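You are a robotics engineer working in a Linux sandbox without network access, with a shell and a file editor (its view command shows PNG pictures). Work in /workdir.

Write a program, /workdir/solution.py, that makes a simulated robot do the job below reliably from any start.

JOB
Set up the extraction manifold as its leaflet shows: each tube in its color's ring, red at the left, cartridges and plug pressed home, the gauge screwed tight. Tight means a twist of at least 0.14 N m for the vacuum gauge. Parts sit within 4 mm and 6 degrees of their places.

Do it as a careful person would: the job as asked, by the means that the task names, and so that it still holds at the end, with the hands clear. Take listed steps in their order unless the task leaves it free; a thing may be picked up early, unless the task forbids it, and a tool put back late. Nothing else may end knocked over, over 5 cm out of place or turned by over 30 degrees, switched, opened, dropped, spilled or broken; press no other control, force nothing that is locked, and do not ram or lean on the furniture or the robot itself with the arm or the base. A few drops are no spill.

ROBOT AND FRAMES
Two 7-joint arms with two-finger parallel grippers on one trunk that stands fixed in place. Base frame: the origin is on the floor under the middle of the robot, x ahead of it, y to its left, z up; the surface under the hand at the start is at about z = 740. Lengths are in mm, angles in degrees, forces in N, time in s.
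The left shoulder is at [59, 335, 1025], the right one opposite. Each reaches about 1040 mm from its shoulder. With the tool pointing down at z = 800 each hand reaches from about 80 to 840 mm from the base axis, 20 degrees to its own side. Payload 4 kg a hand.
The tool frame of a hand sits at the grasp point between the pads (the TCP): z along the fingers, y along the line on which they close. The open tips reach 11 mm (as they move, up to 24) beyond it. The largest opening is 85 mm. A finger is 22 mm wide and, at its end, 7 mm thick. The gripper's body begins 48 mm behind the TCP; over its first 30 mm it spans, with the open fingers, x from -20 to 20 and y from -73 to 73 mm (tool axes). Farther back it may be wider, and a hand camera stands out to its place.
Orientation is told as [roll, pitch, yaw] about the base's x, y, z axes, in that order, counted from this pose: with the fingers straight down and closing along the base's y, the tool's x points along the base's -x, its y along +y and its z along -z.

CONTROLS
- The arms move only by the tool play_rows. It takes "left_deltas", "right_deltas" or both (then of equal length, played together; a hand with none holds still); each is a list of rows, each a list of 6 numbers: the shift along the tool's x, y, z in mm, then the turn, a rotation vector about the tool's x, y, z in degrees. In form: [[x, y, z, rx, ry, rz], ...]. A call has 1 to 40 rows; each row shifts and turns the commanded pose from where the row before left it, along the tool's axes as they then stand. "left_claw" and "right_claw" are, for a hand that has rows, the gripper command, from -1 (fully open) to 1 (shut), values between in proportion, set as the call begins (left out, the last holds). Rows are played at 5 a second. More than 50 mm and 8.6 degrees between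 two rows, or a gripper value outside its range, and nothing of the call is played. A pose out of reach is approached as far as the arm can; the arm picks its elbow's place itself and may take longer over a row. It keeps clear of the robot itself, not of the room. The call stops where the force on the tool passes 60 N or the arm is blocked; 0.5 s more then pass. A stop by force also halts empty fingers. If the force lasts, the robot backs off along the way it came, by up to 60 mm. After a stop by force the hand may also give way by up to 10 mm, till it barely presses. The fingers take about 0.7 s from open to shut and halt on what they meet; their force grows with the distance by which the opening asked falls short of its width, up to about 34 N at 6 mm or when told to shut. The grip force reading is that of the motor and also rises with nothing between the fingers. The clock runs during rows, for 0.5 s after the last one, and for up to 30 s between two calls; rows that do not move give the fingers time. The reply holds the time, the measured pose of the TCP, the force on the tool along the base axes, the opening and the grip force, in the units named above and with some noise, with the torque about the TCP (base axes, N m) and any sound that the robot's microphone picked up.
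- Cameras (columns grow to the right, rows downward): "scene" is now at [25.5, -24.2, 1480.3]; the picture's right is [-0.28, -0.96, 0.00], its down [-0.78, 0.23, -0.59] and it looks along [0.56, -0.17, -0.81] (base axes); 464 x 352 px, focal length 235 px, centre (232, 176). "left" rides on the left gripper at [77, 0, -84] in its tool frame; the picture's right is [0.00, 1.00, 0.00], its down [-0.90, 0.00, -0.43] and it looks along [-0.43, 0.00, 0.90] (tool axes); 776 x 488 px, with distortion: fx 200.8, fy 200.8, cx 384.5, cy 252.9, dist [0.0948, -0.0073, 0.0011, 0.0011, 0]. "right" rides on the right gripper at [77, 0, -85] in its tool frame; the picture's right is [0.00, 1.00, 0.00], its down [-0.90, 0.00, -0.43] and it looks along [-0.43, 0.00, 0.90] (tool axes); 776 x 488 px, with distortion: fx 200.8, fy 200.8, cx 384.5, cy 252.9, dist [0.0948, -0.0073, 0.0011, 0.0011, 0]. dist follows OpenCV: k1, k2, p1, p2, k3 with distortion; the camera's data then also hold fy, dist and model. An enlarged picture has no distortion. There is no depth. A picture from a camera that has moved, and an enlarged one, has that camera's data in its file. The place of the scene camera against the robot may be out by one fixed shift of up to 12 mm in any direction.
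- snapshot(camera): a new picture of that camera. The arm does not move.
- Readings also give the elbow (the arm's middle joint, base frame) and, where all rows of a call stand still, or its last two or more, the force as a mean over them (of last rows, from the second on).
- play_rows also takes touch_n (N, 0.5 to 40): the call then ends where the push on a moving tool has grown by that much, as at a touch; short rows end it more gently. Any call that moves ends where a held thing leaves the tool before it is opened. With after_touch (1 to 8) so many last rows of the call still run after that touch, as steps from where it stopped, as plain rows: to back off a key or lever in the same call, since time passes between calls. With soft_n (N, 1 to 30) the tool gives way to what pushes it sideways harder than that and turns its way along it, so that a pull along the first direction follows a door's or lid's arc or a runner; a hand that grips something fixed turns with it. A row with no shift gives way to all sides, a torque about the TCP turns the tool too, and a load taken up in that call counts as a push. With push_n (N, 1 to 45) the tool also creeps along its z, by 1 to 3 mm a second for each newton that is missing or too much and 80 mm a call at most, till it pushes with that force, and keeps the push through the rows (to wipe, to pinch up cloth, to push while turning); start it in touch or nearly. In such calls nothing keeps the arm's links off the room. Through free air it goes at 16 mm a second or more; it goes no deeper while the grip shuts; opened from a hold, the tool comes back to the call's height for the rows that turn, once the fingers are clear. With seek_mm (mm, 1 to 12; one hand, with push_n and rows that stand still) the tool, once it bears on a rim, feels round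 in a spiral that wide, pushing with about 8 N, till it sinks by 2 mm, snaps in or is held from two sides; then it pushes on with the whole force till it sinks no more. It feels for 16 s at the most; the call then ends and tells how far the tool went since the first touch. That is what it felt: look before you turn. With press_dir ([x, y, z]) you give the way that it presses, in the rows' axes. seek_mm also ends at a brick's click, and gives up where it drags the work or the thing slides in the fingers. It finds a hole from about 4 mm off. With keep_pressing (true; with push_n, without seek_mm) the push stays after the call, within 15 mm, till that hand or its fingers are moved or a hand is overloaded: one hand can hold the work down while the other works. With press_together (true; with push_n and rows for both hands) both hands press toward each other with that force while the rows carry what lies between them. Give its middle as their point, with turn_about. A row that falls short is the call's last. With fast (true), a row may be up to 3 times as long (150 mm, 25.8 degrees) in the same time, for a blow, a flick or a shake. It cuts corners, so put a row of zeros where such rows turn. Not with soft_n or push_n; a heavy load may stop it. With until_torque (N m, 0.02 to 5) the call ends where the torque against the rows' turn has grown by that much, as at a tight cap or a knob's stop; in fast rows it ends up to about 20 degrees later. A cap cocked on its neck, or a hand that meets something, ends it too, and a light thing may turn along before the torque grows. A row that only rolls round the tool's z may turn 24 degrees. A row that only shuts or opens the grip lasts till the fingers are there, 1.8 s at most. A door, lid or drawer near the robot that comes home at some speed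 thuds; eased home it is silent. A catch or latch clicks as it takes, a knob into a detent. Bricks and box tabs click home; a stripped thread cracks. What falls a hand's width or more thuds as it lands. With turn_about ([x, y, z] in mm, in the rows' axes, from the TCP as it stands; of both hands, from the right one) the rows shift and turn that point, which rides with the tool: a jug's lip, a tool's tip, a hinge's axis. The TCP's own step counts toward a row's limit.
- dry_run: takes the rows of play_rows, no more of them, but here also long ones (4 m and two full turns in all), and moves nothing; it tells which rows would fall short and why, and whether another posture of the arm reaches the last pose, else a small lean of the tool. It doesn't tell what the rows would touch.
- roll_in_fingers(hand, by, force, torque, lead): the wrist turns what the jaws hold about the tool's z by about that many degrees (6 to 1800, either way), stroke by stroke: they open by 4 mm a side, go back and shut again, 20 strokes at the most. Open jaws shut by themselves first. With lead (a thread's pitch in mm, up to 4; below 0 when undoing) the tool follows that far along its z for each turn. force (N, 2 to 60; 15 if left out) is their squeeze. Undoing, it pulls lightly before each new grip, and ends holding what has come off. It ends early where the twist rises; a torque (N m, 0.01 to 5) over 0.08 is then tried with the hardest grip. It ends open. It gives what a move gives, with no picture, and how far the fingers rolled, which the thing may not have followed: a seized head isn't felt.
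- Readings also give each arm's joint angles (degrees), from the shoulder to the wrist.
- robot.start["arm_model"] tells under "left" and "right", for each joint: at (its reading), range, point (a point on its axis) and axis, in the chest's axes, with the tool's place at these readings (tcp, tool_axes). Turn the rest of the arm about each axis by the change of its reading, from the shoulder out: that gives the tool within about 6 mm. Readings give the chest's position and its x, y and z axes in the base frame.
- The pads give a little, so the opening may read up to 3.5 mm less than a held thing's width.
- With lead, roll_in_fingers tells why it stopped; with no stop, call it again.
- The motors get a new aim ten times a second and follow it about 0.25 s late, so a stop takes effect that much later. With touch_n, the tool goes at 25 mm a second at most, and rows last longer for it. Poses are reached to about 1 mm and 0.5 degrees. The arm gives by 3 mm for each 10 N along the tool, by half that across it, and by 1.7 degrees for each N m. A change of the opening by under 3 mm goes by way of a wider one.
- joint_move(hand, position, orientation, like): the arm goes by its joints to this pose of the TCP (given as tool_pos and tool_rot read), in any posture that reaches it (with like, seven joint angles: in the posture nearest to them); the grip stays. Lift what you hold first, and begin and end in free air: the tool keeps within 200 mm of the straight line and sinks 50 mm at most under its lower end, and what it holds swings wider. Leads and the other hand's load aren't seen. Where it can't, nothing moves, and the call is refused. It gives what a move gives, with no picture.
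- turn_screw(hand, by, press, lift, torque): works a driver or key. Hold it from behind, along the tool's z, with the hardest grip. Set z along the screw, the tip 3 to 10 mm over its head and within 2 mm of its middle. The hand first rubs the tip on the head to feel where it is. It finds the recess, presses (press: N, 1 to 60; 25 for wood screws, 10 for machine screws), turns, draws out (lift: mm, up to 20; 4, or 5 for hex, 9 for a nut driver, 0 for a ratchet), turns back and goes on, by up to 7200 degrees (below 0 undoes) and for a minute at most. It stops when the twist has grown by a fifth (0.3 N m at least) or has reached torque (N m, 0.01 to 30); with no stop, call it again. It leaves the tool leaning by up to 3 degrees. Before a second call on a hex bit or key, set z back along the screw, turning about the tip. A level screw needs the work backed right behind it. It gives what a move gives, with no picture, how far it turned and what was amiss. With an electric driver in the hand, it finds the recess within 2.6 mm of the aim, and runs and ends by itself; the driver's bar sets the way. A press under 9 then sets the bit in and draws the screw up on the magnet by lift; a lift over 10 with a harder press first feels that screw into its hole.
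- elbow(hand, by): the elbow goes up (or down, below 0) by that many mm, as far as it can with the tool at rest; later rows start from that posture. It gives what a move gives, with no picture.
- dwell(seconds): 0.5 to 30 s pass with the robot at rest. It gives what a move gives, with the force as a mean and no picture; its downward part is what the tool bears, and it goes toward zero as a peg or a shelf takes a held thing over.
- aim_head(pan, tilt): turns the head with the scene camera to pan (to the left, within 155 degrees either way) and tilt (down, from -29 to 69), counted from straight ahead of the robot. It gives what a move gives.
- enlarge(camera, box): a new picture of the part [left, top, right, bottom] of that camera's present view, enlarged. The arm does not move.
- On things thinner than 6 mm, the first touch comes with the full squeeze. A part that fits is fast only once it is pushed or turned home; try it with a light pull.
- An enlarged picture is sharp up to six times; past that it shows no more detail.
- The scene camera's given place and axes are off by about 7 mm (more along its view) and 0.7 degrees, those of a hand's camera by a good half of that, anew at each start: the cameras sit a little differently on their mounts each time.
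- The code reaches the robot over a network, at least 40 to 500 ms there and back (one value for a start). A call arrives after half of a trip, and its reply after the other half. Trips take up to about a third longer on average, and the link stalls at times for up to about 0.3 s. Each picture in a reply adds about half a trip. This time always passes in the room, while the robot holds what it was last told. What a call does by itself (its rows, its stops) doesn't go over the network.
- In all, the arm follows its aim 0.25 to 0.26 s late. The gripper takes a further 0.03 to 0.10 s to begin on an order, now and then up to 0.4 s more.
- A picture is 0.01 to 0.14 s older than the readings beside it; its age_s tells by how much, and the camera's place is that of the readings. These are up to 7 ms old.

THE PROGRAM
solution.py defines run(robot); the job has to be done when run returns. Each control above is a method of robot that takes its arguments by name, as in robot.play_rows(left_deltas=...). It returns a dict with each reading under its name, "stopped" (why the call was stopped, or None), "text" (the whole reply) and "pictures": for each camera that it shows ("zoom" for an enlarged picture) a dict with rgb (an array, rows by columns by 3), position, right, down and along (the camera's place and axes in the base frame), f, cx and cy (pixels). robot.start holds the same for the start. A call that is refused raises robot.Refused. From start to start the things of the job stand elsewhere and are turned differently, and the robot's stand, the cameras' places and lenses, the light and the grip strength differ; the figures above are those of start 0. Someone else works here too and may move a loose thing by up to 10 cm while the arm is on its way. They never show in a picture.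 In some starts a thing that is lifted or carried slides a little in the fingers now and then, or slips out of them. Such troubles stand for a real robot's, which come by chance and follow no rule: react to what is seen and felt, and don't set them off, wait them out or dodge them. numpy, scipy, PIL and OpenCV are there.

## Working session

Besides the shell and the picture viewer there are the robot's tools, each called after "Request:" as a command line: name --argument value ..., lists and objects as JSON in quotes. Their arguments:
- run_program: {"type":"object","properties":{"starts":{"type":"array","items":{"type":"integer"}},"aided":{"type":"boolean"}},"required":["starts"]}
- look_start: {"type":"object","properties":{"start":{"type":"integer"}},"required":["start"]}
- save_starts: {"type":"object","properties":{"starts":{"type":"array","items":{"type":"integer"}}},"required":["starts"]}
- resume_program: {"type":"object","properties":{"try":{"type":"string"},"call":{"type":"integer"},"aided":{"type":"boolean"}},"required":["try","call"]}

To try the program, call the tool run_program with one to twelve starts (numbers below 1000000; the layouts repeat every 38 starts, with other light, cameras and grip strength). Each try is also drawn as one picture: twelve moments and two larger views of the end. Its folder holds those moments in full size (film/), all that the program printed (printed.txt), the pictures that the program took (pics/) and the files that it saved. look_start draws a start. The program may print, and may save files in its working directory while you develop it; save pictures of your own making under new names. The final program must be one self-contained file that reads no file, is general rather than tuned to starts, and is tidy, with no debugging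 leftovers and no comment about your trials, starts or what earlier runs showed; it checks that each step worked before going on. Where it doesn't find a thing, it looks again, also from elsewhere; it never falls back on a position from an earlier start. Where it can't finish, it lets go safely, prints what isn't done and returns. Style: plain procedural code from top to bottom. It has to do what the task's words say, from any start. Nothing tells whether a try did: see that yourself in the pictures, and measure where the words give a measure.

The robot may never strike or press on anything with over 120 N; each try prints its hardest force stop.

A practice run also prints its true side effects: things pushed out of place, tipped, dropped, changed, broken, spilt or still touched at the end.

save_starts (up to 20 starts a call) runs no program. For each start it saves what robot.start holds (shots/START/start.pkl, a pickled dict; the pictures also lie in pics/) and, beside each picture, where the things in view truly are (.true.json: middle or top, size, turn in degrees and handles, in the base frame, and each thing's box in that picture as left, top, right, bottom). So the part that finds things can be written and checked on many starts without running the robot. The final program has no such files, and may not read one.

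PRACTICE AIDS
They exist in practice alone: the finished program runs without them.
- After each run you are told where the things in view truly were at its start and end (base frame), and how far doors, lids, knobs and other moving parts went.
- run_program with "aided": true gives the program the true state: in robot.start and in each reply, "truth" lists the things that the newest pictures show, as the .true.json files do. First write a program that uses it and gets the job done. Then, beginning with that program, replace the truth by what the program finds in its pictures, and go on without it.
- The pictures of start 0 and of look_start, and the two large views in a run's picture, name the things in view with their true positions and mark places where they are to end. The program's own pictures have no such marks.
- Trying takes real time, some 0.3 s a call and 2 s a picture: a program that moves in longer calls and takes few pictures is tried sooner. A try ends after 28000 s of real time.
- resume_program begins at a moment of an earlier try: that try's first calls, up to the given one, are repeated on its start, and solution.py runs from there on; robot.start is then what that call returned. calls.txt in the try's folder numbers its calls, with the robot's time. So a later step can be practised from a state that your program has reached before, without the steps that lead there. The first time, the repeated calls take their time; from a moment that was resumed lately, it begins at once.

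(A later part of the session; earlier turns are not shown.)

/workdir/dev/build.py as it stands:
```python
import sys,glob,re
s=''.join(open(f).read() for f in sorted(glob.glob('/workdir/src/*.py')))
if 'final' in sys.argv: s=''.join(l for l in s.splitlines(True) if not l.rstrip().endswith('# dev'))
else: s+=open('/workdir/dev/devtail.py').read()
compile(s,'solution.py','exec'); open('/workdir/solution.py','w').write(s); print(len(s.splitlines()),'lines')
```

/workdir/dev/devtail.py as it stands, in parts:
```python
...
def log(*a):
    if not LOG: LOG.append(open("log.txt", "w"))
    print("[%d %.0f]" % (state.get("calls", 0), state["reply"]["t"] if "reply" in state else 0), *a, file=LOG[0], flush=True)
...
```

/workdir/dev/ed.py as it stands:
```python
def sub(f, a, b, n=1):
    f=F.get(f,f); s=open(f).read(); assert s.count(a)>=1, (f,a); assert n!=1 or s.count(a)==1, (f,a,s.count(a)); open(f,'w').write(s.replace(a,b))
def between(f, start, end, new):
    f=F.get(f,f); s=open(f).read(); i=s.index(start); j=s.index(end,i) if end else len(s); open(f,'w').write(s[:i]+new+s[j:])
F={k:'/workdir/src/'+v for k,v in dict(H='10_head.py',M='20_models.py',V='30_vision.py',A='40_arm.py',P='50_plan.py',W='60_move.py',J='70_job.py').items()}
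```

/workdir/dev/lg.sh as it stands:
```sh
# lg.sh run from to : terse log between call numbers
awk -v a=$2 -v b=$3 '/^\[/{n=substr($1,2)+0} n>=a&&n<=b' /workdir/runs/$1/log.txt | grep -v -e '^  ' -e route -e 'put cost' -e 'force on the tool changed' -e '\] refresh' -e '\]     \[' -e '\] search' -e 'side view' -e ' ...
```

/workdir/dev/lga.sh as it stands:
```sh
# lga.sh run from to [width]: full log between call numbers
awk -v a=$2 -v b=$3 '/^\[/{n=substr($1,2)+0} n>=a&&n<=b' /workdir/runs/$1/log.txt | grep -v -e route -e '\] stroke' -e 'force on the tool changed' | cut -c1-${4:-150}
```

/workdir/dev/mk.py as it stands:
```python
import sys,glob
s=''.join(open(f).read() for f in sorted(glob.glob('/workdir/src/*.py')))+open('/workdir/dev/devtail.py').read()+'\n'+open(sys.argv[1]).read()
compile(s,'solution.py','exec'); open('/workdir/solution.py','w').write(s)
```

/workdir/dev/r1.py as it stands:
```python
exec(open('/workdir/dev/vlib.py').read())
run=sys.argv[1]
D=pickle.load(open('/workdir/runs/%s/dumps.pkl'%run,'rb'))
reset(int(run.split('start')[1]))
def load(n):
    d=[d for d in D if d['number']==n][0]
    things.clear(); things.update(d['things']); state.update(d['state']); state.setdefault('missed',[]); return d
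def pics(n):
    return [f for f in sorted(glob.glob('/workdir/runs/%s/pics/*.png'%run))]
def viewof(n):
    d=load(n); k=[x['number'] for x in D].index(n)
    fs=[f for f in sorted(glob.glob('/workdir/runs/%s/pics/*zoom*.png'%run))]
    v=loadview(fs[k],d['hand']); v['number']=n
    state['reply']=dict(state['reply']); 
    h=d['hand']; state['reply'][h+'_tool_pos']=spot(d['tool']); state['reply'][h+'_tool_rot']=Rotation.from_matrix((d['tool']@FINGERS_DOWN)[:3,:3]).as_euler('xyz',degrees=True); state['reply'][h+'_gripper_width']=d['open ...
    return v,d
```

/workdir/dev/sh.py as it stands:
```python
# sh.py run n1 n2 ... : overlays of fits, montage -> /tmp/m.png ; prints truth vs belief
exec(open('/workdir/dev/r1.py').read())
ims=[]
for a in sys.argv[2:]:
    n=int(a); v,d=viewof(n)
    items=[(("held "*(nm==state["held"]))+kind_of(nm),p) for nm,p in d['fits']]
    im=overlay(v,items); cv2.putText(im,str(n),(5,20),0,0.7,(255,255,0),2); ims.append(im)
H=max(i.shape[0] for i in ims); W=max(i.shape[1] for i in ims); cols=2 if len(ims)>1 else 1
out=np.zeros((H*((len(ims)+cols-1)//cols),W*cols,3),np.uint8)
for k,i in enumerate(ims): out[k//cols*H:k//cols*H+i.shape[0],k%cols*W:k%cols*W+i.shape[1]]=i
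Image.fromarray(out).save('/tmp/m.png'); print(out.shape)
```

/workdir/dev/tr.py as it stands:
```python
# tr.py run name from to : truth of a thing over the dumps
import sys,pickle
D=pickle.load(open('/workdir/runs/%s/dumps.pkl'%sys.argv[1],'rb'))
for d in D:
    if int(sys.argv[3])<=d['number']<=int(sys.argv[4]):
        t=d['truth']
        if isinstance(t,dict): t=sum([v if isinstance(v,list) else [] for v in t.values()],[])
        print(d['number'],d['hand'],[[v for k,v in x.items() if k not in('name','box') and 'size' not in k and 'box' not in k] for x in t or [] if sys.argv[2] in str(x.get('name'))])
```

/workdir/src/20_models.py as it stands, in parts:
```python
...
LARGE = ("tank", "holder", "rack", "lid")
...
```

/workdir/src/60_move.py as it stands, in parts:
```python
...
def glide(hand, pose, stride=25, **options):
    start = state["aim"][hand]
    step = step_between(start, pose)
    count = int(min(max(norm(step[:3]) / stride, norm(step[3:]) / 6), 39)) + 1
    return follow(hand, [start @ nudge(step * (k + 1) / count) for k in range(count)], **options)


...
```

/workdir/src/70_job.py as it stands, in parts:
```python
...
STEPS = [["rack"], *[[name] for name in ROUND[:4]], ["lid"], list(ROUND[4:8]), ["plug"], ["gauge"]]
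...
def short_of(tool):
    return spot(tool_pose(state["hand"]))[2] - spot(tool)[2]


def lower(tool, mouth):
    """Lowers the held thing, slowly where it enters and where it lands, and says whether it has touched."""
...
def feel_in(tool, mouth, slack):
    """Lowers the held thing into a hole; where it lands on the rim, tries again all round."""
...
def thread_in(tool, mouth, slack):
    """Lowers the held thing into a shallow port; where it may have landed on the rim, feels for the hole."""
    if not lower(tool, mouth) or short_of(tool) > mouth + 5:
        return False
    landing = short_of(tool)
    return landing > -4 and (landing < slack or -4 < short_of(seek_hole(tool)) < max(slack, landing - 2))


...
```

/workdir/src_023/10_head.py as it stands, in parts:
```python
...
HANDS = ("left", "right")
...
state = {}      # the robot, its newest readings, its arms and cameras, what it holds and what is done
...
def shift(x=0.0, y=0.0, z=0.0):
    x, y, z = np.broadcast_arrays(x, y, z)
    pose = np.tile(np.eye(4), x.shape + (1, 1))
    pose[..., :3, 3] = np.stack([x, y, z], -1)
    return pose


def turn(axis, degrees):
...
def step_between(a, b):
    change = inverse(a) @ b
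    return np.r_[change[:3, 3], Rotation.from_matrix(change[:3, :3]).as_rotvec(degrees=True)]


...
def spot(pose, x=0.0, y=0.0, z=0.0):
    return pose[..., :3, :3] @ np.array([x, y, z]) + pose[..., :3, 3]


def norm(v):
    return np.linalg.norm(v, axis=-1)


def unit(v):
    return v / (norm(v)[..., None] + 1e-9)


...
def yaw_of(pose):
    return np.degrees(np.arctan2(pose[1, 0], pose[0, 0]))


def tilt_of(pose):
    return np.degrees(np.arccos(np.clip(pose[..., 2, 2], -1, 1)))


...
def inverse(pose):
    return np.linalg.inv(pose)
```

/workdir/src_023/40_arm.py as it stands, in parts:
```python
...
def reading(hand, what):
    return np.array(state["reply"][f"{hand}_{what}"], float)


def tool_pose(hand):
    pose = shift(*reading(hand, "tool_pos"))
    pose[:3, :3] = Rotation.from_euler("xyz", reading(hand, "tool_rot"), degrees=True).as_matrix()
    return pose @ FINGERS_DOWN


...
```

```bash
cd /workdir; for s in 40 50 41; do echo == $s; grep -A6 INJECTED runs/025_start$s/log.txt | grep -v -e route -e 'force on the tool' | cut -c1-150; done; grep -n "lid" runs/025_start40/log.txt | grep -e PICK -e held -e SETBACK -e confirm| cut -c1-170;  bash dev/lg.sh 025_start40 138 185 150 | grep -e lowered -e 'track tank'
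```

```text
== 40
[282 610] INJECTED 5.766326840634861 
[289 619] weight -0.03
[290 623] SETBACK the cartridge 3 does not go in
[290 623] put cost 0.3
[294 633] side view 0.99 [393.5  11.1 975.6] tilt 83
--
[323 704] INJECTED 6.382857797614179 
[330 713] weight -0.10
[331 717] SETBACK the cartridge 1 does not go in
[331 717] put cost 0.5
== 50
[198 499] INJECTED 7.62107799464809 
[205 509] weight 1.13
[209 517] PICK cartridge 3 left cost 1.8 w 15.6 tilt 40 part [ 559.5 -260.9  867.1] pitch -40
[213 525] track cartridge 3 [[1.29, 1.0]] [-0.3 -2.6  0. ] 213
[215 531] at cartridge 3 [ 0.  -0.8  0.1 -0.1 -0.1 -0.1] [ 0.  -0.1 -0.1] opening 27.6
[216 533] grip 15.2 40.0 [ 1.   0.1 -0.3]
--
[290 716] INJECTED 7.0327793097116 
[297 725] weight 1.68
[301 733] PICK cartridge 1 left cost 3.5 w 22.0 tilt 10 part [ 508.1 -202.4  867.6] pitch 10
[308 748] track cartridge 1 [[1.4, 1.0]] [ 1.  -0.4 -0. ] 308
== 41
[199 454] INJECTED 6.369261614231391 
[206 463] weight 2.07
[210 470] PICK cartridge 3 right cost 1.8 w 15.6 tilt 40 part [ 549.4 -171.2  867.6] pitch -40
[214 477] track cartridge 3 [[1.19, 1.0]] [0.  0.4 0. ] 214
[216 482] at cartridge 3 [ 0.3 -0.3 -0.9 -0.1 -0.2 -0.3] [ 0.   0.2 -0.4] opening 27.6
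--
[265 587] INJECTED 7.680372181764142 
[272 595] weight -0.62
[273 599] SETBACK the cartridge 1 does not go in
[273 599] put cost 3.0
[276 607] side view 0.95 [ 647.2 -230.7 1100.6] tilt 60
127:[133 306] PICK lid right cost 0.7 w 26.0 tilt 0 part [ 638.2 -195.9  740. ] pitch -0
137:[150 336] held held lid [[0.74, 0.92], [0.79, 0.66]] [38 -2 -2 14  8 51 17  4  0 -4] 5 [ 1.5 -0.1 -2.6  0.4  0.4  0.1] 149
153:[167 369] SETBACK the lid does not go in
159:[175 382] held held lid [[0.75, 0.94], [0.59, 0.59]] [42 -1  2 15 18 42 10  3  2 -5] 5 [-1.   0.3  0.7  0.9 -0.2 -0.3] 174
175:[192 415] SETBACK the lid does not go in
181:[199 428] held held lid [[0.81, 0.94], [0.57, 0.63]] [44  4  3 16 20 44 21  5 -1 -1] 5 [-0.5  0.2  0.5 -0.4 -0.2  0.1] 198
185:[203 438] SETBACK the lid does not go in
191:[210 453] held held lid [[0.82, 0.94], [0.83, 0.63]] [61 -3  1  7 32 61 38  8  0 -4] 5 [-0.8  0.2  0.6 -1.4 -0.3  0.1] 209
194:[216 467] PICK lid right cost 3.3 w 26.0 tilt 8 part [ 620. -180.  740.] pitch -8
204:[232 495] held held lid [[0.76, 0.96], [0.52, 0.64]] [40  2  7 17 19 40 15  7  2 -2] 0 [-0.9  0.4 -0.1  0.1 -0.4  0. ] 231
208:[239 509] confirm lid 1.09 0.93 [-1.5 -0.1  0.  -0.1  0.2  0.1] 239
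[150 336] track tank [[0.71, 0.39], [0.56, 0.48]] [-0.2 -0.9  0.2] 149
[153 343] lowered 18.5 off [-0.2  0.9] [ 0.1  0.3 -2.2] True
[155 347] lowered 21.3 off [ 0.1 -0.7] [-1.   0.4 -0.5] True
[157 351] lowered 22.0 off [ 0.4 -0.2] [-0.9  0.1 -1.8] True
[159 355] lowered 16.1 off [0.3 1. ] [ 0.5 -0.1 -1.7] True
[161 358] lowered 21.7 off [-0.8 -0.8] [ 0.  -0.5 -0.9] True
[163 363] lowered 14.8 off [-0.7  0.5] [-1.7  3.1 -0.5] True
[165 366] lowered 20.9 off [ 0.4 -1.1] [ 0.6  0.  -1.7] True
[175 382] track tank [[0.59, 0.4], [1.05, 0.91]] [-0.7 -0.9  0.3] 174
[178 390] lowered 16.6 off [0.4 0.6] [ 0.3  2.  -1. ] True
[180 394] lowered 15.6 off [-0.5 -0.2] [ 0.6  2.4 -0.7] True
[182 397] lowered 21.7 off [ 1.2 -1. ] [-0.3  0.4 -3.3] True
[184 402] lowered 15.5 off [0.3 0.6] [ 0.8  1.5 -1.4] True
```

```bash
cd /workdir; cat dev/he.py | head -40; python dev/tr.py 025_start40 lid 130 240; python dev/tr.py 025_start40 tank 130 240;  bash dev/lga.sh 025_start40 133 152 170; python dev/sh.py 025_start40 149 150 174 175
```

```text
# he.py RUN : errors of logged fits against the truth
import sys,glob,pickle,numpy as np
exec(open('/workdir/dev/vlib.py').read())
TN={'cartridge':'cartridge','plug':'plug','gauge':'gauge'}
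for r in sorted(glob.glob('/workdir/runs/%s_*'%sys.argv[1])):
    D=pickle.load(open(r+'/dumps.pkl','rb')); last=None
    for d in D:
        t=d['truth']
        if t is None: continue
        if isinstance(t,dict): t=sum([x if isinstance(x,list) else [] for x in t.values()],[])
        for nm,p in d['fits']:
            k=nm.rstrip(' 1234')
            if k not in TN: continue
            if last is not None and np.allclose(last,p): continue
            last=p
            c=spot(p,z=KINDS[k]['length']/2)
            cand=[x for x in t if TN[k] in x['name']]
            if not cand: continue
            x=min(cand,key=lambda x:norm(np.array(x['centre'])-c))
            e=c-x['centre']; et=tilt_of(p)-x['tilt']
            held=d['state']['held']==nm
            if norm(e)>3 or abs(et)>4: print(r[-7:],d['number'],nm,'HELD' if held else 'free',e.round(1),'tilt %.0f true %d'%(tilt_of(p),x['tilt']))
133 right [[[638.0, -195.0, 767.0], -163.0, 0, [740.0, 794.0]]]
139 right [[[638.0, -195.0, 767.0], -163.0, 0, [740.0, 794.0]]]
149 left [[[437.0, -222.0, 899.0], -139.0, 0, [872.0, 926.0]]]
150 right [[[437.0, -222.0, 899.0], -139.0, 0, [872.0, 926.0]]]
174 left [[[438.0, -223.0, 898.0], -138.0, 1, [870.0, 926.0]]]
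175 right [[[438.0, -223.0, 898.0], -138.0, 1, [870.0, 926.0]]]
198 left [[[437.0, -224.0, 900.0], -139.0, 2, [872.0, 929.0]]]
199 right [[[437.0, -224.0, 900.0], -139.0, 2, [872.0, 929.0]]]
209 left [[[542.0, -103.0, 824.0], -135.0, 1, [796.0, 852.0]]]
210 right [[[542.0, -103.0, 824.0], -135.0, 1, [796.0, 852.0]]]
222 right [[[619.0, -179.0, 767.0], -135.0, 0, [740.0, 794.0]]]
231 left [[[437.0, -223.0, 900.0], -139.0, 0, [873.0, 927.0]]]
232 right [[[437.0, -223.0, 900.0], -139.0, 0, [873.0, 927.0]]]
239 right [[[365.0, -138.0, 844.0], -139.0, 0, [817.0, 871.0]]]
133 right [[[385.0, -120.0, 788.0], 41.0, 0, [740.0, 837.0]]]
139 right [[[385.0, -120.0, 788.0], 41.0, 0, [740.0, 837.0]]]
149 left [[[385.0, -120.0, 788.0], 41.0, 0, [740.0, 837.0]]]
150 right [[[385.0, -120.0, 788.0], 41.0, 0, [740.0, 837.0]]]
174 left [[[385.0, -120.0, 788.0], 41.0, 0, [740.0, 837.0]]]
175 right [[[385.0, -120.0, 788.0], 41.0, 0, [740.0, 837.0]]]
198 left [[[385.0, -120.0, 788.0], 41.0, 0, [740.0, 837.0]]]
199 right [[[385.0, -120.0, 788.0], 41.0, 0, [740.0, 837.0]]]
209 left [[[385.0, -120.0, 788.0], 41.0, 0, [740.0, 837.0]]]
210 right [[[385.0, -120.0, 788.0], 41.0, 0, [740.0, 837.0]]]
222 right [[[385.0, -120.0, 788.0], 41.0, 0, [740.0, 837.0]]]
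231 left [[[385.0, -120.0, 788.0], 41.0, 0, [740.0, 837.0]]]
232 right [[[385.0, -120.0, 788.0], 41.0, 0, [740.0, 837.0]]]
239 right [[[385.0, -120.0, 788.0], 41.0, 0, [740.0, 837.0]]]
[133 306] confirm blue tube 1.13 1.00 [ 0.3 -1.  -1.  -0.2  0.4 -0. ] 133
[133 306] PICK lid right cost 0.7 w 26.0 tilt 0 part [ 638.2 -195.9  740. ] pitch -0
[139 315] track lid [[1.12, 0.9]] [-0.2  0.5  0.1] 139
[141 321] at lid [-0.5 -0.6  0.1  0.1 -0.1  0. ] [ 0.1  0.  -0.8] opening 38.0
[142 322] grip 26.0 28.3 [0.1 0.3 0.8]
[143 324] put cost 0.6
[148 336] side view 0.78 [ 345.1   99.4 1016.3] tilt 72
[150 336] held held lid [[0.74, 0.92], [0.79, 0.66]] [38 -2 -2 14  8 51 17  4  0 -4] 5 [ 1.5 -0.1 -2.6  0.4  0.4  0.1] 149
[150 336] track tank [[0.71, 0.39], [0.56, 0.48]] [-0.2 -0.9  0.2] 149
(974, 1552, 3)
```

View /tmp/m.png

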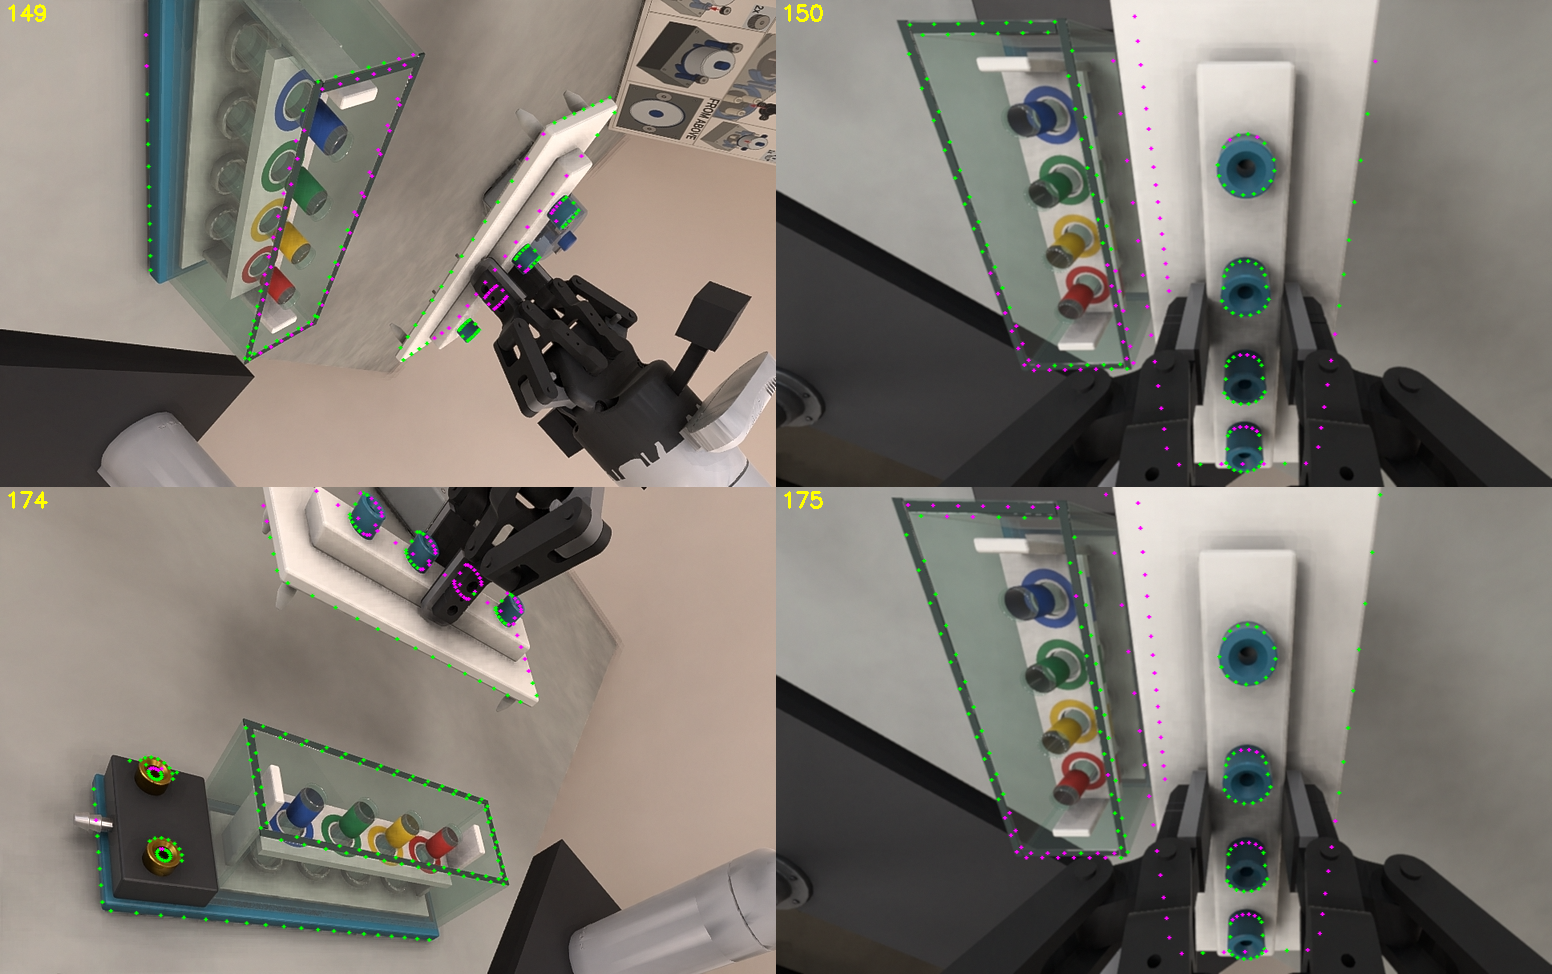

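```bash
cd /workdir; cat dev/r1.py; cat > /tmp/c1.py <<'EOF'
import sys,pickle,glob,numpy as np
exec(open('/workdir/dev/vlib.py').read())
np.set_printoptions(precision=2,suppress=True,linewidth=200)
for r in sys.argv[1:]:
    D=pickle.load(open('/workdir/runs/%s/dumps.pkl'%r,'rb'))
    d=D[-1]
    print(r,*[ (h,step_between(np.eye(4),d['state']['mount'][h])) for h in HANDS])
    for d in D:
        t=d['truth']
        if isinstance(t,dict): t=sum([x if isinstance(x,list) else [] for x in t.values()],[])
        for nm,p in d['fits']:
            if nm in('lid','tank') and d['state']['held']=='lid':
                x=[x for x in t if nm in x['name']]
                if x:
                    x=x[0]; c=spot(p,27,0,48) if nm=='tank' else spot(p,0,0,27)
                    print('  ',d['number'],nm,(c-x['centre']).round(1),'yaw %.1f true %s tilt %.1f true %s'%(yaw_of(p),x['yaw'] if 'yaw' in x else [v for k,v in x.items()][2],tilt_of(p),x['tilt']))
EOF
python /tmp/c1.py 023_start40 025_start40
```

```text
exec(open('/workdir/dev/vlib.py').read())
run=sys.argv[1]
D=pickle.load(open('/workdir/runs/%s/dumps.pkl'%run,'rb'))
reset(int(run.split('start')[1]))
def load(n):
    d=[d for d in D if d['number']==n][0]
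    things.clear(); things.update(d['things']); state.update(d['state']); state.setdefault('missed',[]); return d
def pics(n):
    return [f for f in sorted(glob.glob('/workdir/runs/%s/pics/*.png'%run))]
def viewof(n):
    d=load(n); k=[x['number'] for x in D].index(n)
    fs=[f for f in sorted(glob.glob('/workdir/runs/%s/pics/*zoom*.png'%run))]
    v=loadview(fs[k],d['hand']); v['number']=n
    state['reply']=dict(state['reply']); 
    h=d['hand']; state['reply'][h+'_tool_pos']=spot(d['tool']); state['reply'][h+'_tool_rot']=Rotation.from_matrix((d['tool']@FINGERS_DOWN)[:3,:3]).as_euler('xyz',degrees=True); state['reply'][h+'_gripper_width']=d['opening']
    return v,d
023_start40 ('left', array([-2.84, -0.75,  0.55,  0.38, -0.26,  0.25])) ('right', array([-1.39, -0.32, -6.11,  0.34,  0.13,  0.07]))
   147 lid [ 0.1 -0.1  2.3] yaw 40.3 true -139.0 tilt 0.7 true 1
   147 tank [ 0.4 -0.9  0.6] yaw 41.1 true 41.0 tilt 0.0 true 0
   148 lid [ 0.1 -0.1  1.3] yaw 40.3 true -139.0 tilt 0.7 true 1
   148 tank [ 0.4 -0.9  0.6] yaw 41.1 true 41.0 tilt 0.0 true 0
025_start40 ('left', array([-3.19, -2.26,  0.06,  0.24, -0.18,  0.12])) ('right', array([-1.39, -0.88, -6.04,  0.28,  0.14,  0.1 ]))
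   149 lid [1.6 1.5 3. ] yaw -139.4 true -139.0 tilt 0.5 true 0
   149 tank [ 0.8 -1.2  0.3] yaw 41.7 true 41.0 tilt 0.0 true 0
   150 lid [1.6 1.5 3. ] yaw -139.4 true -139.0 tilt 0.5 true 0
   150 tank [ 0.8 -1.2  0.3] yaw 41.7 true 41.0 tilt 0.0 true 0
   174 lid [0.7 1.  1.6] yaw -137.9 true -138.0 tilt 0.9 true 1
   174 tank [ 0.3 -2.3  0.6] yaw 41.2 true 41.0 tilt 0.0 true 0
   175 lid [0.7 1.  1.6] yaw -137.9 true -138.0 tilt 0.9 true 1
   175 tank [ 0.3 -2.3  0.6] yaw 41.2 true 41.0 tilt 0.0 true 0
   198 lid [-0.   0.   1.7] yaw -139.2 true -139.0 tilt 0.6 true 2
   198 tank [ 0.2 -1.6  0.6] yaw 41.2 true 41.0 tilt 0.1 true 0
   199 lid [-0.   0.   1.7] yaw -139.2 true -139.0 tilt 0.6 true 2
   199 tank [ 0.2 -1.6  0.6] yaw 41.2 true 41.0 tilt 0.1 true 0
   209 lid [-0.  -0.3  1. ] yaw -135.0 true -135.0 tilt 1.5 true 1
   210 lid [-0.  -0.3  1. ] yaw -135.0 true -135.0 tilt 1.5 true 1
   231 lid [-0.1 -0.2  0.4] yaw -138.7 true -139.0 tilt 0.4 true 0
   231 tank [ 0.2 -1.4  0.7] yaw 41.2 true 41.0 tilt 0.1 true 0
   232 lid [-0.1 -0.2  0.4] yaw -138.7 true -139.0 tilt 0.4 true 0
   232 tank [ 0.2 -1.4  0.7] yaw 41.2 true 41.0 tilt 0.1 true 0
```

```bash
cd /workdir; cat > /tmp/e3.py <<'EOF'
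exec(open('/workdir/dev/ed.py').read())
between('J','def feel_in(tool','def thread_in(','''def feel_in(tool, mouth, slack):
    """Lowers the held thing into a hole. It yields to a push from the side; from a flat rim it tries all round."""
    hand = state["hand"]
    offset, centre, deepest = np.zeros(3), np.zeros(3), np.inf
    for heading in yaw_of(tool_pose(hand)) + np.array([0, 180, 90, 270, 45, 225, 135, 315, 0]):
        lower(shift(*offset) @ tool, mouth)
        if not slack <= short_of(tool) < mouth + 6:
            break
        if short_of(tool) < deepest - 2:
            centre, deepest = offset, short_of(tool)
        push = reading(hand, "force") * (1, 1, 0)
        offset = offset + 1.5 * unit(push) if norm(push) > 1.4 else centre + spot(turn("z", heading), 2.2)
        glide(hand, shift(z=8) @ state["aim"][hand], 4)
    return short_of(tool) < slack


''')
EOF
python /tmp/e3.py; cat > /tmp/inj2.py <<'EOF'
plain_bring_over = bring_over
RNG = np.random.default_rng(int(time.time()))
def bring_over(place, joints, base, rise):
    tool = plain_bring_over(place, joints, base, rise)
    if base:
        a = RNG.uniform(0, 360); e = spot(turn("z", a), 3.3)
        log("INJECT", state["held"], e)
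        tool = shift(*e) @ tool
        if state["held"] in LARGE:
            c = shift(*spot(tool)); tool = c @ turn("z", RNG.choice([-0.7, 0.7])) @ inverse(c) @ tool
    return tool
STEPS[:] = STEPS[:6]
def tighten(): state["tight"] = 0
EOF
python dev/mk.py /tmp/inj2.py
```

```text
(no output)
```

Request:
run_program --starts '[40,45,48]' --aided true

```text
start 40: the program ran to its end; ended at 507 s after 240 calls; force stops 0; side effects: none; picture: runs/026_start40/film.png
truly, at the start (base frame, mm): glass manifold tank middle [385.0, -120.0, 788.0], turned 41.0 degrees; tube rack middle [625.0, -387.0, 780.0], turned -52.0 degrees; manifold lid middle [638.0, -195.0, 767.0], turned -163.0 degrees; red collection tube middle [605.0, 98.0, 782.0], turned -90.0 degrees; yellow collection tube middle [517.0, 98.0, 782.0], turned -90.0 degrees; green collection tube middle [649.0, 98.0, 782.0], turned -90.0 degrees; blue collection tube middle [561.0, 98.0, 782.0], turned -90.0 degrees; extraction cartridge middle [438.0, 85.0, 749.0], turned -3.0 degrees; extraction cartridge middle [563.0, 51.0, 782.0], turned -90.0 degrees; extraction cartridge middle [607.0, 52.0, 782.0], turned -90.0 degrees; extraction cartridge middle [651.0, 52.0, 782.0], turned -90.0 degrees; vacuum gauge middle [742.0, 188.0, 758.0], turned -137.0 degrees; vent plug middle [743.0, 39.0, 754.0], turned 78.0 degrees; parts holder middle [609.0, 74.0, 756.0], turned -90.0 degrees; manifold leaflet middle [865.0, -178.0, 873.0], turned -90.0 degrees
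truly, at the end (base frame, mm): glass manifold tank middle [385.0, -120.0, 788.0], turned 41.0 degrees; tube rack middle [366.0, -140.0, 794.0], turned 41.0 degrees; manifold lid middle [365.0, -139.0, 844.0], turned -138.0 degrees; red collection tube middle [323.0, -177.0, 795.0], turned 160.0 degrees; yellow collection tube middle [351.0, -153.0, 795.0], turned -19.0 degrees; green collection tube middle [379.0, -128.0, 795.0], turned 12.0 degrees; blue collection tube middle [409.0, -103.0, 795.0], turned 10.0 degrees; extraction cartridge middle [438.0, 85.0, 749.0], turned -3.0 degrees; extraction cartridge middle [563.0, 51.0, 782.0], turned -90.0 degrees; extraction cartridge middle [607.0, 52.0, 782.0], turned -90.0 degrees; extraction cartridge middle [651.0, 52.0, 782.0], turned -90.0 degrees; vacuum gauge middle [742.0, 188.0, 758.0], turned -137.0 degrees; vent plug middle [743.0, 39.0, 754.0], turned 78.0 degrees; cover nut middle [575.0, -672.0, 847.0], turned -90.0 degrees; pump head cover middle [575.0, -730.0, 838.0], turned -90.0 degrees; blue t-shirt middle [468.0, 607.0, 784.0], its own corners (two of the hem, then the upper outer ends) [[562.0, 616.0, 744.0], [458.0, 588.0, 742.0], [549.0, 736.0, 752.0], [537.0, 547.0, 741.0]], the middle of its top edge [357.0, 640.0, 744.0], 12% lying open
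Trying again: the lid does not go in.
Trying again: the lid does not go in.
The manifold is set up; the gauge is tight at 0.00 N m.

start 45: the program ran to its end; ended at 480 s after 188 calls; force stops 0; side effects: none; picture: runs/026_start45/film.png
truly, at the start (base frame, mm): glass manifold tank middle [493.0, -244.0, 788.0], turned 114.0 degrees; tube rack middle [666.0, -502.0, 780.0], turned -17.0 degrees; manifold lid middle [697.0, -302.0, 767.0], turned -75.0 degrees; red collection tube middle [643.0, 46.0, 782.0], turned -92.0 degrees; yellow collection tube middle [555.0, 48.0, 782.0], turned -92.0 degrees; green collection tube middle [687.0, 45.0, 782.0], turned -92.0 degrees; blue collection tube middle [599.0, 47.0, 782.0], turned -92.0 degrees; extraction cartridge middle [385.0, -35.0, 749.0], turned -139.0 degrees; extraction cartridge middle [600.0, 0.0, 782.0], turned -92.0 degrees; extraction cartridge middle [644.0, 0.0, 782.0], turned -92.0 degrees; extraction cartridge middle [688.0, -2.0, 782.0], turned -92.0 degrees; vacuum gauge middle [737.0, 43.0, 770.0], turned -92.0 degrees; vent plug middle [755.0, 1.0, 759.0], turned -79.0 degrees; parts holder middle [647.0, 22.0, 756.0], turned -92.0 degrees
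truly, at the end (base frame, mm): glass manifold tank middle [492.0, -244.0, 788.0], turned 114.0 degrees; tube rack middle [501.0, -270.0, 794.0], turned 114.0 degrees; manifold lid middle [503.0, -268.0, 844.0], turned -66.0 degrees; red collection tube middle [524.0, -323.0, 795.0], turned -146.0 degrees; yellow collection tube middle [508.0, -288.0, 795.0], turned 175.0 degrees; green collection tube middle [494.0, -254.0, 795.0], turned 143.0 degrees; blue collection tube middle [478.0, -219.0, 795.0], turned -73.0 degrees; extraction cartridge middle [385.0, -35.0, 749.0], turned -139.0 degrees; extraction cartridge middle [600.0, 0.0, 782.0], turned -92.0 degrees; extraction cartridge middle [644.0, 0.0, 782.0], turned -91.0 degrees; extraction cartridge middle [688.0, -2.0, 782.0], turned -92.0 degrees; vacuum gauge middle [737.0, 43.0, 770.0], turned -92.0 degrees; vent plug middle [755.0, 1.0, 759.0], turned -79.0 degrees; blue t-shirt middle [518.0, 558.0, 784.0], its own corners (two of the hem, then the upper outer ends) [[612.0, 566.0, 744.0], [507.0, 538.0, 742.0], [598.0, 686.0, 752.0], [587.0, 498.0, 741.0]], the middle of its top edge [407.0, 590.0, 744.0], 12% lying open; cover nut middle [625.0, -722.0, 847.0], turned -90.0 degrees; pump head cover middle [625.0, -780.0, 838.0], turned -90.0 degrees
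The manifold is set up; the gauge is tight at 0.00 N m.

start 48: the program ran to its end; ended at 474 s after 189 calls; force stops 0; side effects: none; picture: runs/026_start48/film.png
truly, at the start (base frame, mm): glass manifold tank middle [478.0, -106.0, 788.0], turned 161.0 degrees; tube rack middle [725.0, -388.0, 780.0], turned -123.0 degrees; manifold lid middle [711.0, -120.0, 767.0], turned 95.0 degrees; red collection tube middle [657.0, 178.0, 782.0], turned -81.0 degrees; yellow collection tube middle [570.0, 165.0, 782.0], turned -81.0 degrees; green collection tube middle [701.0, 185.0, 782.0], turned -81.0 degrees; blue collection tube middle [614.0, 171.0, 782.0], turned -81.0 degrees; extraction cartridge middle [468.0, 101.0, 749.0], turned -134.0 degrees; extraction cartridge middle [623.0, 126.0, 782.0], turned -81.0 degrees; extraction cartridge middle [667.0, 133.0, 782.0], turned -81.0 degrees; extraction cartridge middle [687.0, 45.0, 749.0], turned -66.0 degrees; vacuum gauge middle [763.0, 171.0, 763.0], turned -70.0 degrees; vent plug middle [787.0, -12.0, 754.0], turned -112.0 degrees; parts holder middle [665.0, 155.0, 756.0], turned -81.0 degrees
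truly, at the end (base frame, mm): glass manifold tank middle [477.0, -106.0, 788.0], turned 161.0 degrees; tube rack middle [500.0, -116.0, 794.0], turned 161.0 degrees; manifold lid middle [502.0, -115.0, 844.0], turned 161.0 degrees; red collection tube middle [554.0, -135.0, 795.0], turned -116.0 degrees; yellow collection tube middle [518.0, -123.0, 795.0], turned -160.0 degrees; green collection tube middle [482.0, -110.0, 795.0], turned -11.0 degrees; blue collection tube middle [445.0, -98.0, 795.0], turned -11.0 degrees; extraction cartridge middle [468.0, 101.0, 749.0], turned -134.0 degrees; extraction cartridge middle [623.0, 126.0, 782.0], turned -82.0 degrees; extraction cartridge middle [667.0, 133.0, 782.0], turned -81.0 degrees; extraction cartridge middle [687.0, 45.0, 749.0], turned -66.0 degrees; vacuum gauge middle [763.0, 171.0, 763.0], turned -70.0 degrees; cover nut middle [625.0, -622.0, 847.0], turned -90.0 degrees; pump head cover middle [625.0, -680.0, 838.0], turned -90.0 degrees; rotor spider middle [619.0, -680.0, 833.0], turned -90.0 degrees; cover nut middle [625.0, -738.0, 847.0], turned -90.0 degrees
The manifold is set up; the gauge is tight at 0.00 N m.
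```

```bash
cd /workdir; for s in 40 45 48; do echo == $s; grep -e INJECT -e lowered -e SETBACK runs/026_start$s/log.txt | sed -e 's/^\[[0-9 ]*\] //' -e 's/lowered/L/' -e 's/ True//' -e 's/off //' -e 's/  */ /g' | tr '\n' ';' | sed 's/INJECT/\n/g' | cut -c1-420; echo; done
```

```text
== 40

 rack [ 3.1 -1.2 0. ];L 79.7 [-0.2 0.3] [-0.8 0.4 -0.3];L 80.7 [-0. 0.1] [ 0.6 0.5 -0.1];L 80.6 [0.8 0.3] [ 0.7 0.6 -0.3];L 0.4 [-0.8 0.1] [ 0.9 -0.5 0.5];
 red tube [0.9 3.2 0. ];L -0.8 [-0.1 -0.2] [-0.3 -0.2 -0.6];
 yellow tube [ 2.1 -2.5 0. ];L 40.8 [0.1 0.2] [-0.9 -0.7 0. ];L 39.9 [-0.6 -0.9] [-0.3 0.3 0.2];L 40.9 [0.5 0.3] [-0.5 0.4 0.8];L -1.2 [-0.3 -0.5] [ 1.1 -0.3 -0.3];
 green tube [-1.8 -2.7 0. ];L 41.8 [-0.4 -0.3] [-0.1 0.2 0.1];L -0.4 [-0.3 1.2] [-0.4 -0.4 0.1];
 blue tube [ 0.1 -3.3 0. ];L 41.6 [-0.7 -0.1] [-0.4 0. 0.8];L 41.0 [0.1 0.4] [-0.1 0.4 0.5];L 41.6 [-0.1 -0.6] [0. 0. 0.];L -0.2 [ 0.3 -0. ] [-0.2 -1.1 0. ];
 lid [-2.7 1.8 0. ];L 21.9 [-0. 0.1] [-0.2 0.1 -1.1];L 22.3 [-0.4 0.4] [-0.1 0. -0.6];L 23.6 [-0.8 -0.3] [-1.2 -0.2 -2.3];L 21.9 [0.5 0.1] [-0.3 -0.6 -1.6];L 16.0 [0.5 1.1] [ 2.8 -1.5 -1.2];L 20.3 [-1. -0.] [-0.3 0.2 0.1];L 22.9 [ 0.5 -0.7] [ 0.9 1. -0.8];L 21.8 [-0.3 0.9] [ 0. 0.2 -1.3];L 6.6 [-0.4 0.2] [ 0.4 0.6 -2.4];SETBACK the lid does not go in;
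 lid [-1.2 3.1 0. ];L 21.8 [-0.7 0.6] [-0.2 0.1 -0.9];L 21.9 [ 0.4 -0.1] [ 0. -0.4 -0.3];L 22.1 [-1.1 0.2] [-0.4 -1. -1.9];L 21.9 [0.6 0.3] [-0.2 0.6 0.6];L 13.5 [-0.2 -0.5] [ 1. -0.5 -0.9];L 21.6 [0.5 1.2] [-0.6 0.4 -0.8];L 20.3 [-1.3 -0.7] [-0.4 -0.3 -1.7];L 21.8 [0.4 1. ] [ 0.8 0.4 -1.6];L 17.8 [-0.4 -0.4] [-1. 0.3 -0.8];SETBACK the lid does not go in;
 lid [-1.5 -2.9 0. ];L 19.5 [ 0. -0.3] [-0.1 -0.2 -2.5];L 13.9 [0.2 1.2] [-1.1 2.1 -0.1];L 7.2 [ 0.1 -0.2] [ 0.2 1.9 -2.4];L 1.0 [-0.4 -1.5] [ 0.2 1.5 -1.7];

== 45

 rack [-3.3 -0.6 0. ];L 81.3 [-0.9 1.1] [ 0.1 0.6 -0.5];L 36.5 [ 1.8 -1.7] [ 0.6 -0.1 -0.9];L 25.9 [0.1 0.8] [1.9 1.7 0.4];L 1.0 [-0.6 -0.5] [ 1.8 0.6 -0.6];
 red tube [-2.6 2. 0. ];L 38.1 [ 0.2 -0.4] [ 0.4 -0.1 0.2];L 39.6 [ 0.5 -0.5] [ 0.7 -0.2 0.3];L 39.3 [-0. 0.7] [-0.2 0.6 -0.6];L 40.7 [-0.4 -0.9] [-1.4 -0.3 0.1];L 40.9 [-0.6 -0.4] [-0.5 -0.8 -0.2];L 40.5 [0.7 0.3] [ 0.3 -0.6 0.6];L -1.3 [-0.6 0.3] [0.9 1. 0.4];
 yellow tube [-0.2 -3.3 0. ];L 40.0 [-0.8 0.4] [ 0.4 0.4 -0.3];L 39.8 [ 0.6 -0.2] [-0.1 1. 0.9];L -1.9 [0.5 0.1] [ 0.9 -0.6 0.9];
 green tube [2.2 2.5 0. ];L -0.9 [ 0.2 -0.2] [-0.5 0.1 0.5];
 blue tube [-1.9 -2.7 0. ];L -0.4 [-0.7 -0.6] [-0.1 0.8 -0.4];
 lid [3.3 0.2 0. ];L 19.8 [0. 0.6] [-0.1 0.5 -1.7];L 17.1 [ 0.2 -0.5] [ 0.4 -0.5 -1.3];L 20.2 [-0.2 0.1] [ 0.4 0.6 -1.1];L 1.5 [ 0.5 -0.2] [-0.4 0.4 -1.7];

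== 48

 rack [-2.7 1.9 0. ];L 79.4 [ 1.4 -0.7] [ 1.3 -0.5 -0.4];L 80.1 [-0.5 -0.5] [ 1.5 0. -0.3];L 61.3 [-1.5 1.2] [ 2. -0.5 -1. ];L 0.5 [0.7 0.2] [0.6 0.7 0.8];
 red tube [3.2 0.9 0. ];L 39.2 [0.2 0.2] [0.2 0.1 1. ];L -1.4 [ 0.6 -0.3] [0. 0.2 0.1];
 yellow tube [-3.3 -0.3 0. ];L -2.0 [-0. -0.8] [-0.6 -0.2 0.5];
 green tube [-1.5 -2.9 0. ];L 39.2 [-0.2 0.6] [-0.2 0.5 0.2];L 38.2 [-0.6 0.3] [-0.3 0.7 1.1];L 23.7 [ 1. -0.7] [-0.3 -0.5 -0.2];L 11.3 [0.5 0.1] [ 0.7 -0.8 -0.1];L 15.1 [0.9 0.1] [ 2.6 -0.6 2. ];L 1.3 [-0.6 0.7] [ 2.9 -0.5 0.3];
 blue tube [-2.2 -2.4 0. ];L 39.7 [0.7 0.5] [ 0.3 0.5 -0.5];L 40.0 [-0.7 0.2] [0.1 1.3 0.2];L 41.0 [ 0.5 -1. ] [ 0.2 -0.2 1. ];L -1.1 [0.7 0.2] [-0.3 0.8 -0.2];
 lid [-3. -1.4 0. ];L 21.4 [-0.1 -0.5] [ 0.1 -0.1 -1.6];L 21.0 [0.2 0.6] [ 0.4 0.7 -0.4];L 18.1 [0.2 0.8] [ 0.6 2.5 -1.7];L 21.0 [-0.5 -1.1] [-0.1 -0.8 -1.2];L 2.5 [-0.7 0.3] [ 1.4 1.1 -1.8];
```

```bash
cd /workdir; cat > /tmp/e4.py <<'EOF'
exec(open('/workdir/dev/ed.py').read())
sub('J','np.array([0, 180, 90, 270, 45, 225, 135, 315, 0]):','np.resize([0, 180, 90, 270, 45, 225, 135, 315], 13):')
sub('J','''        push = reading(hand, "force") * (1, 1, 0)
        offset = offset + 1.5 * unit(push) if norm(push) > 1.4 else centre + spot(turn("z", heading), 2.2)
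''','''        push, stride = reading(hand, "force") * (1, 1, 0), 2.2 if deepest > mouth - 2.5 else 1.3
        offset = offset + 1.3 * unit(push) if norm(push) > 1.4 else centre + spot(turn("z", heading), stride)
''')
EOF
python /tmp/e4.py; python dev/build.py; cp -r src src_027
```

```text
1868 lines
```

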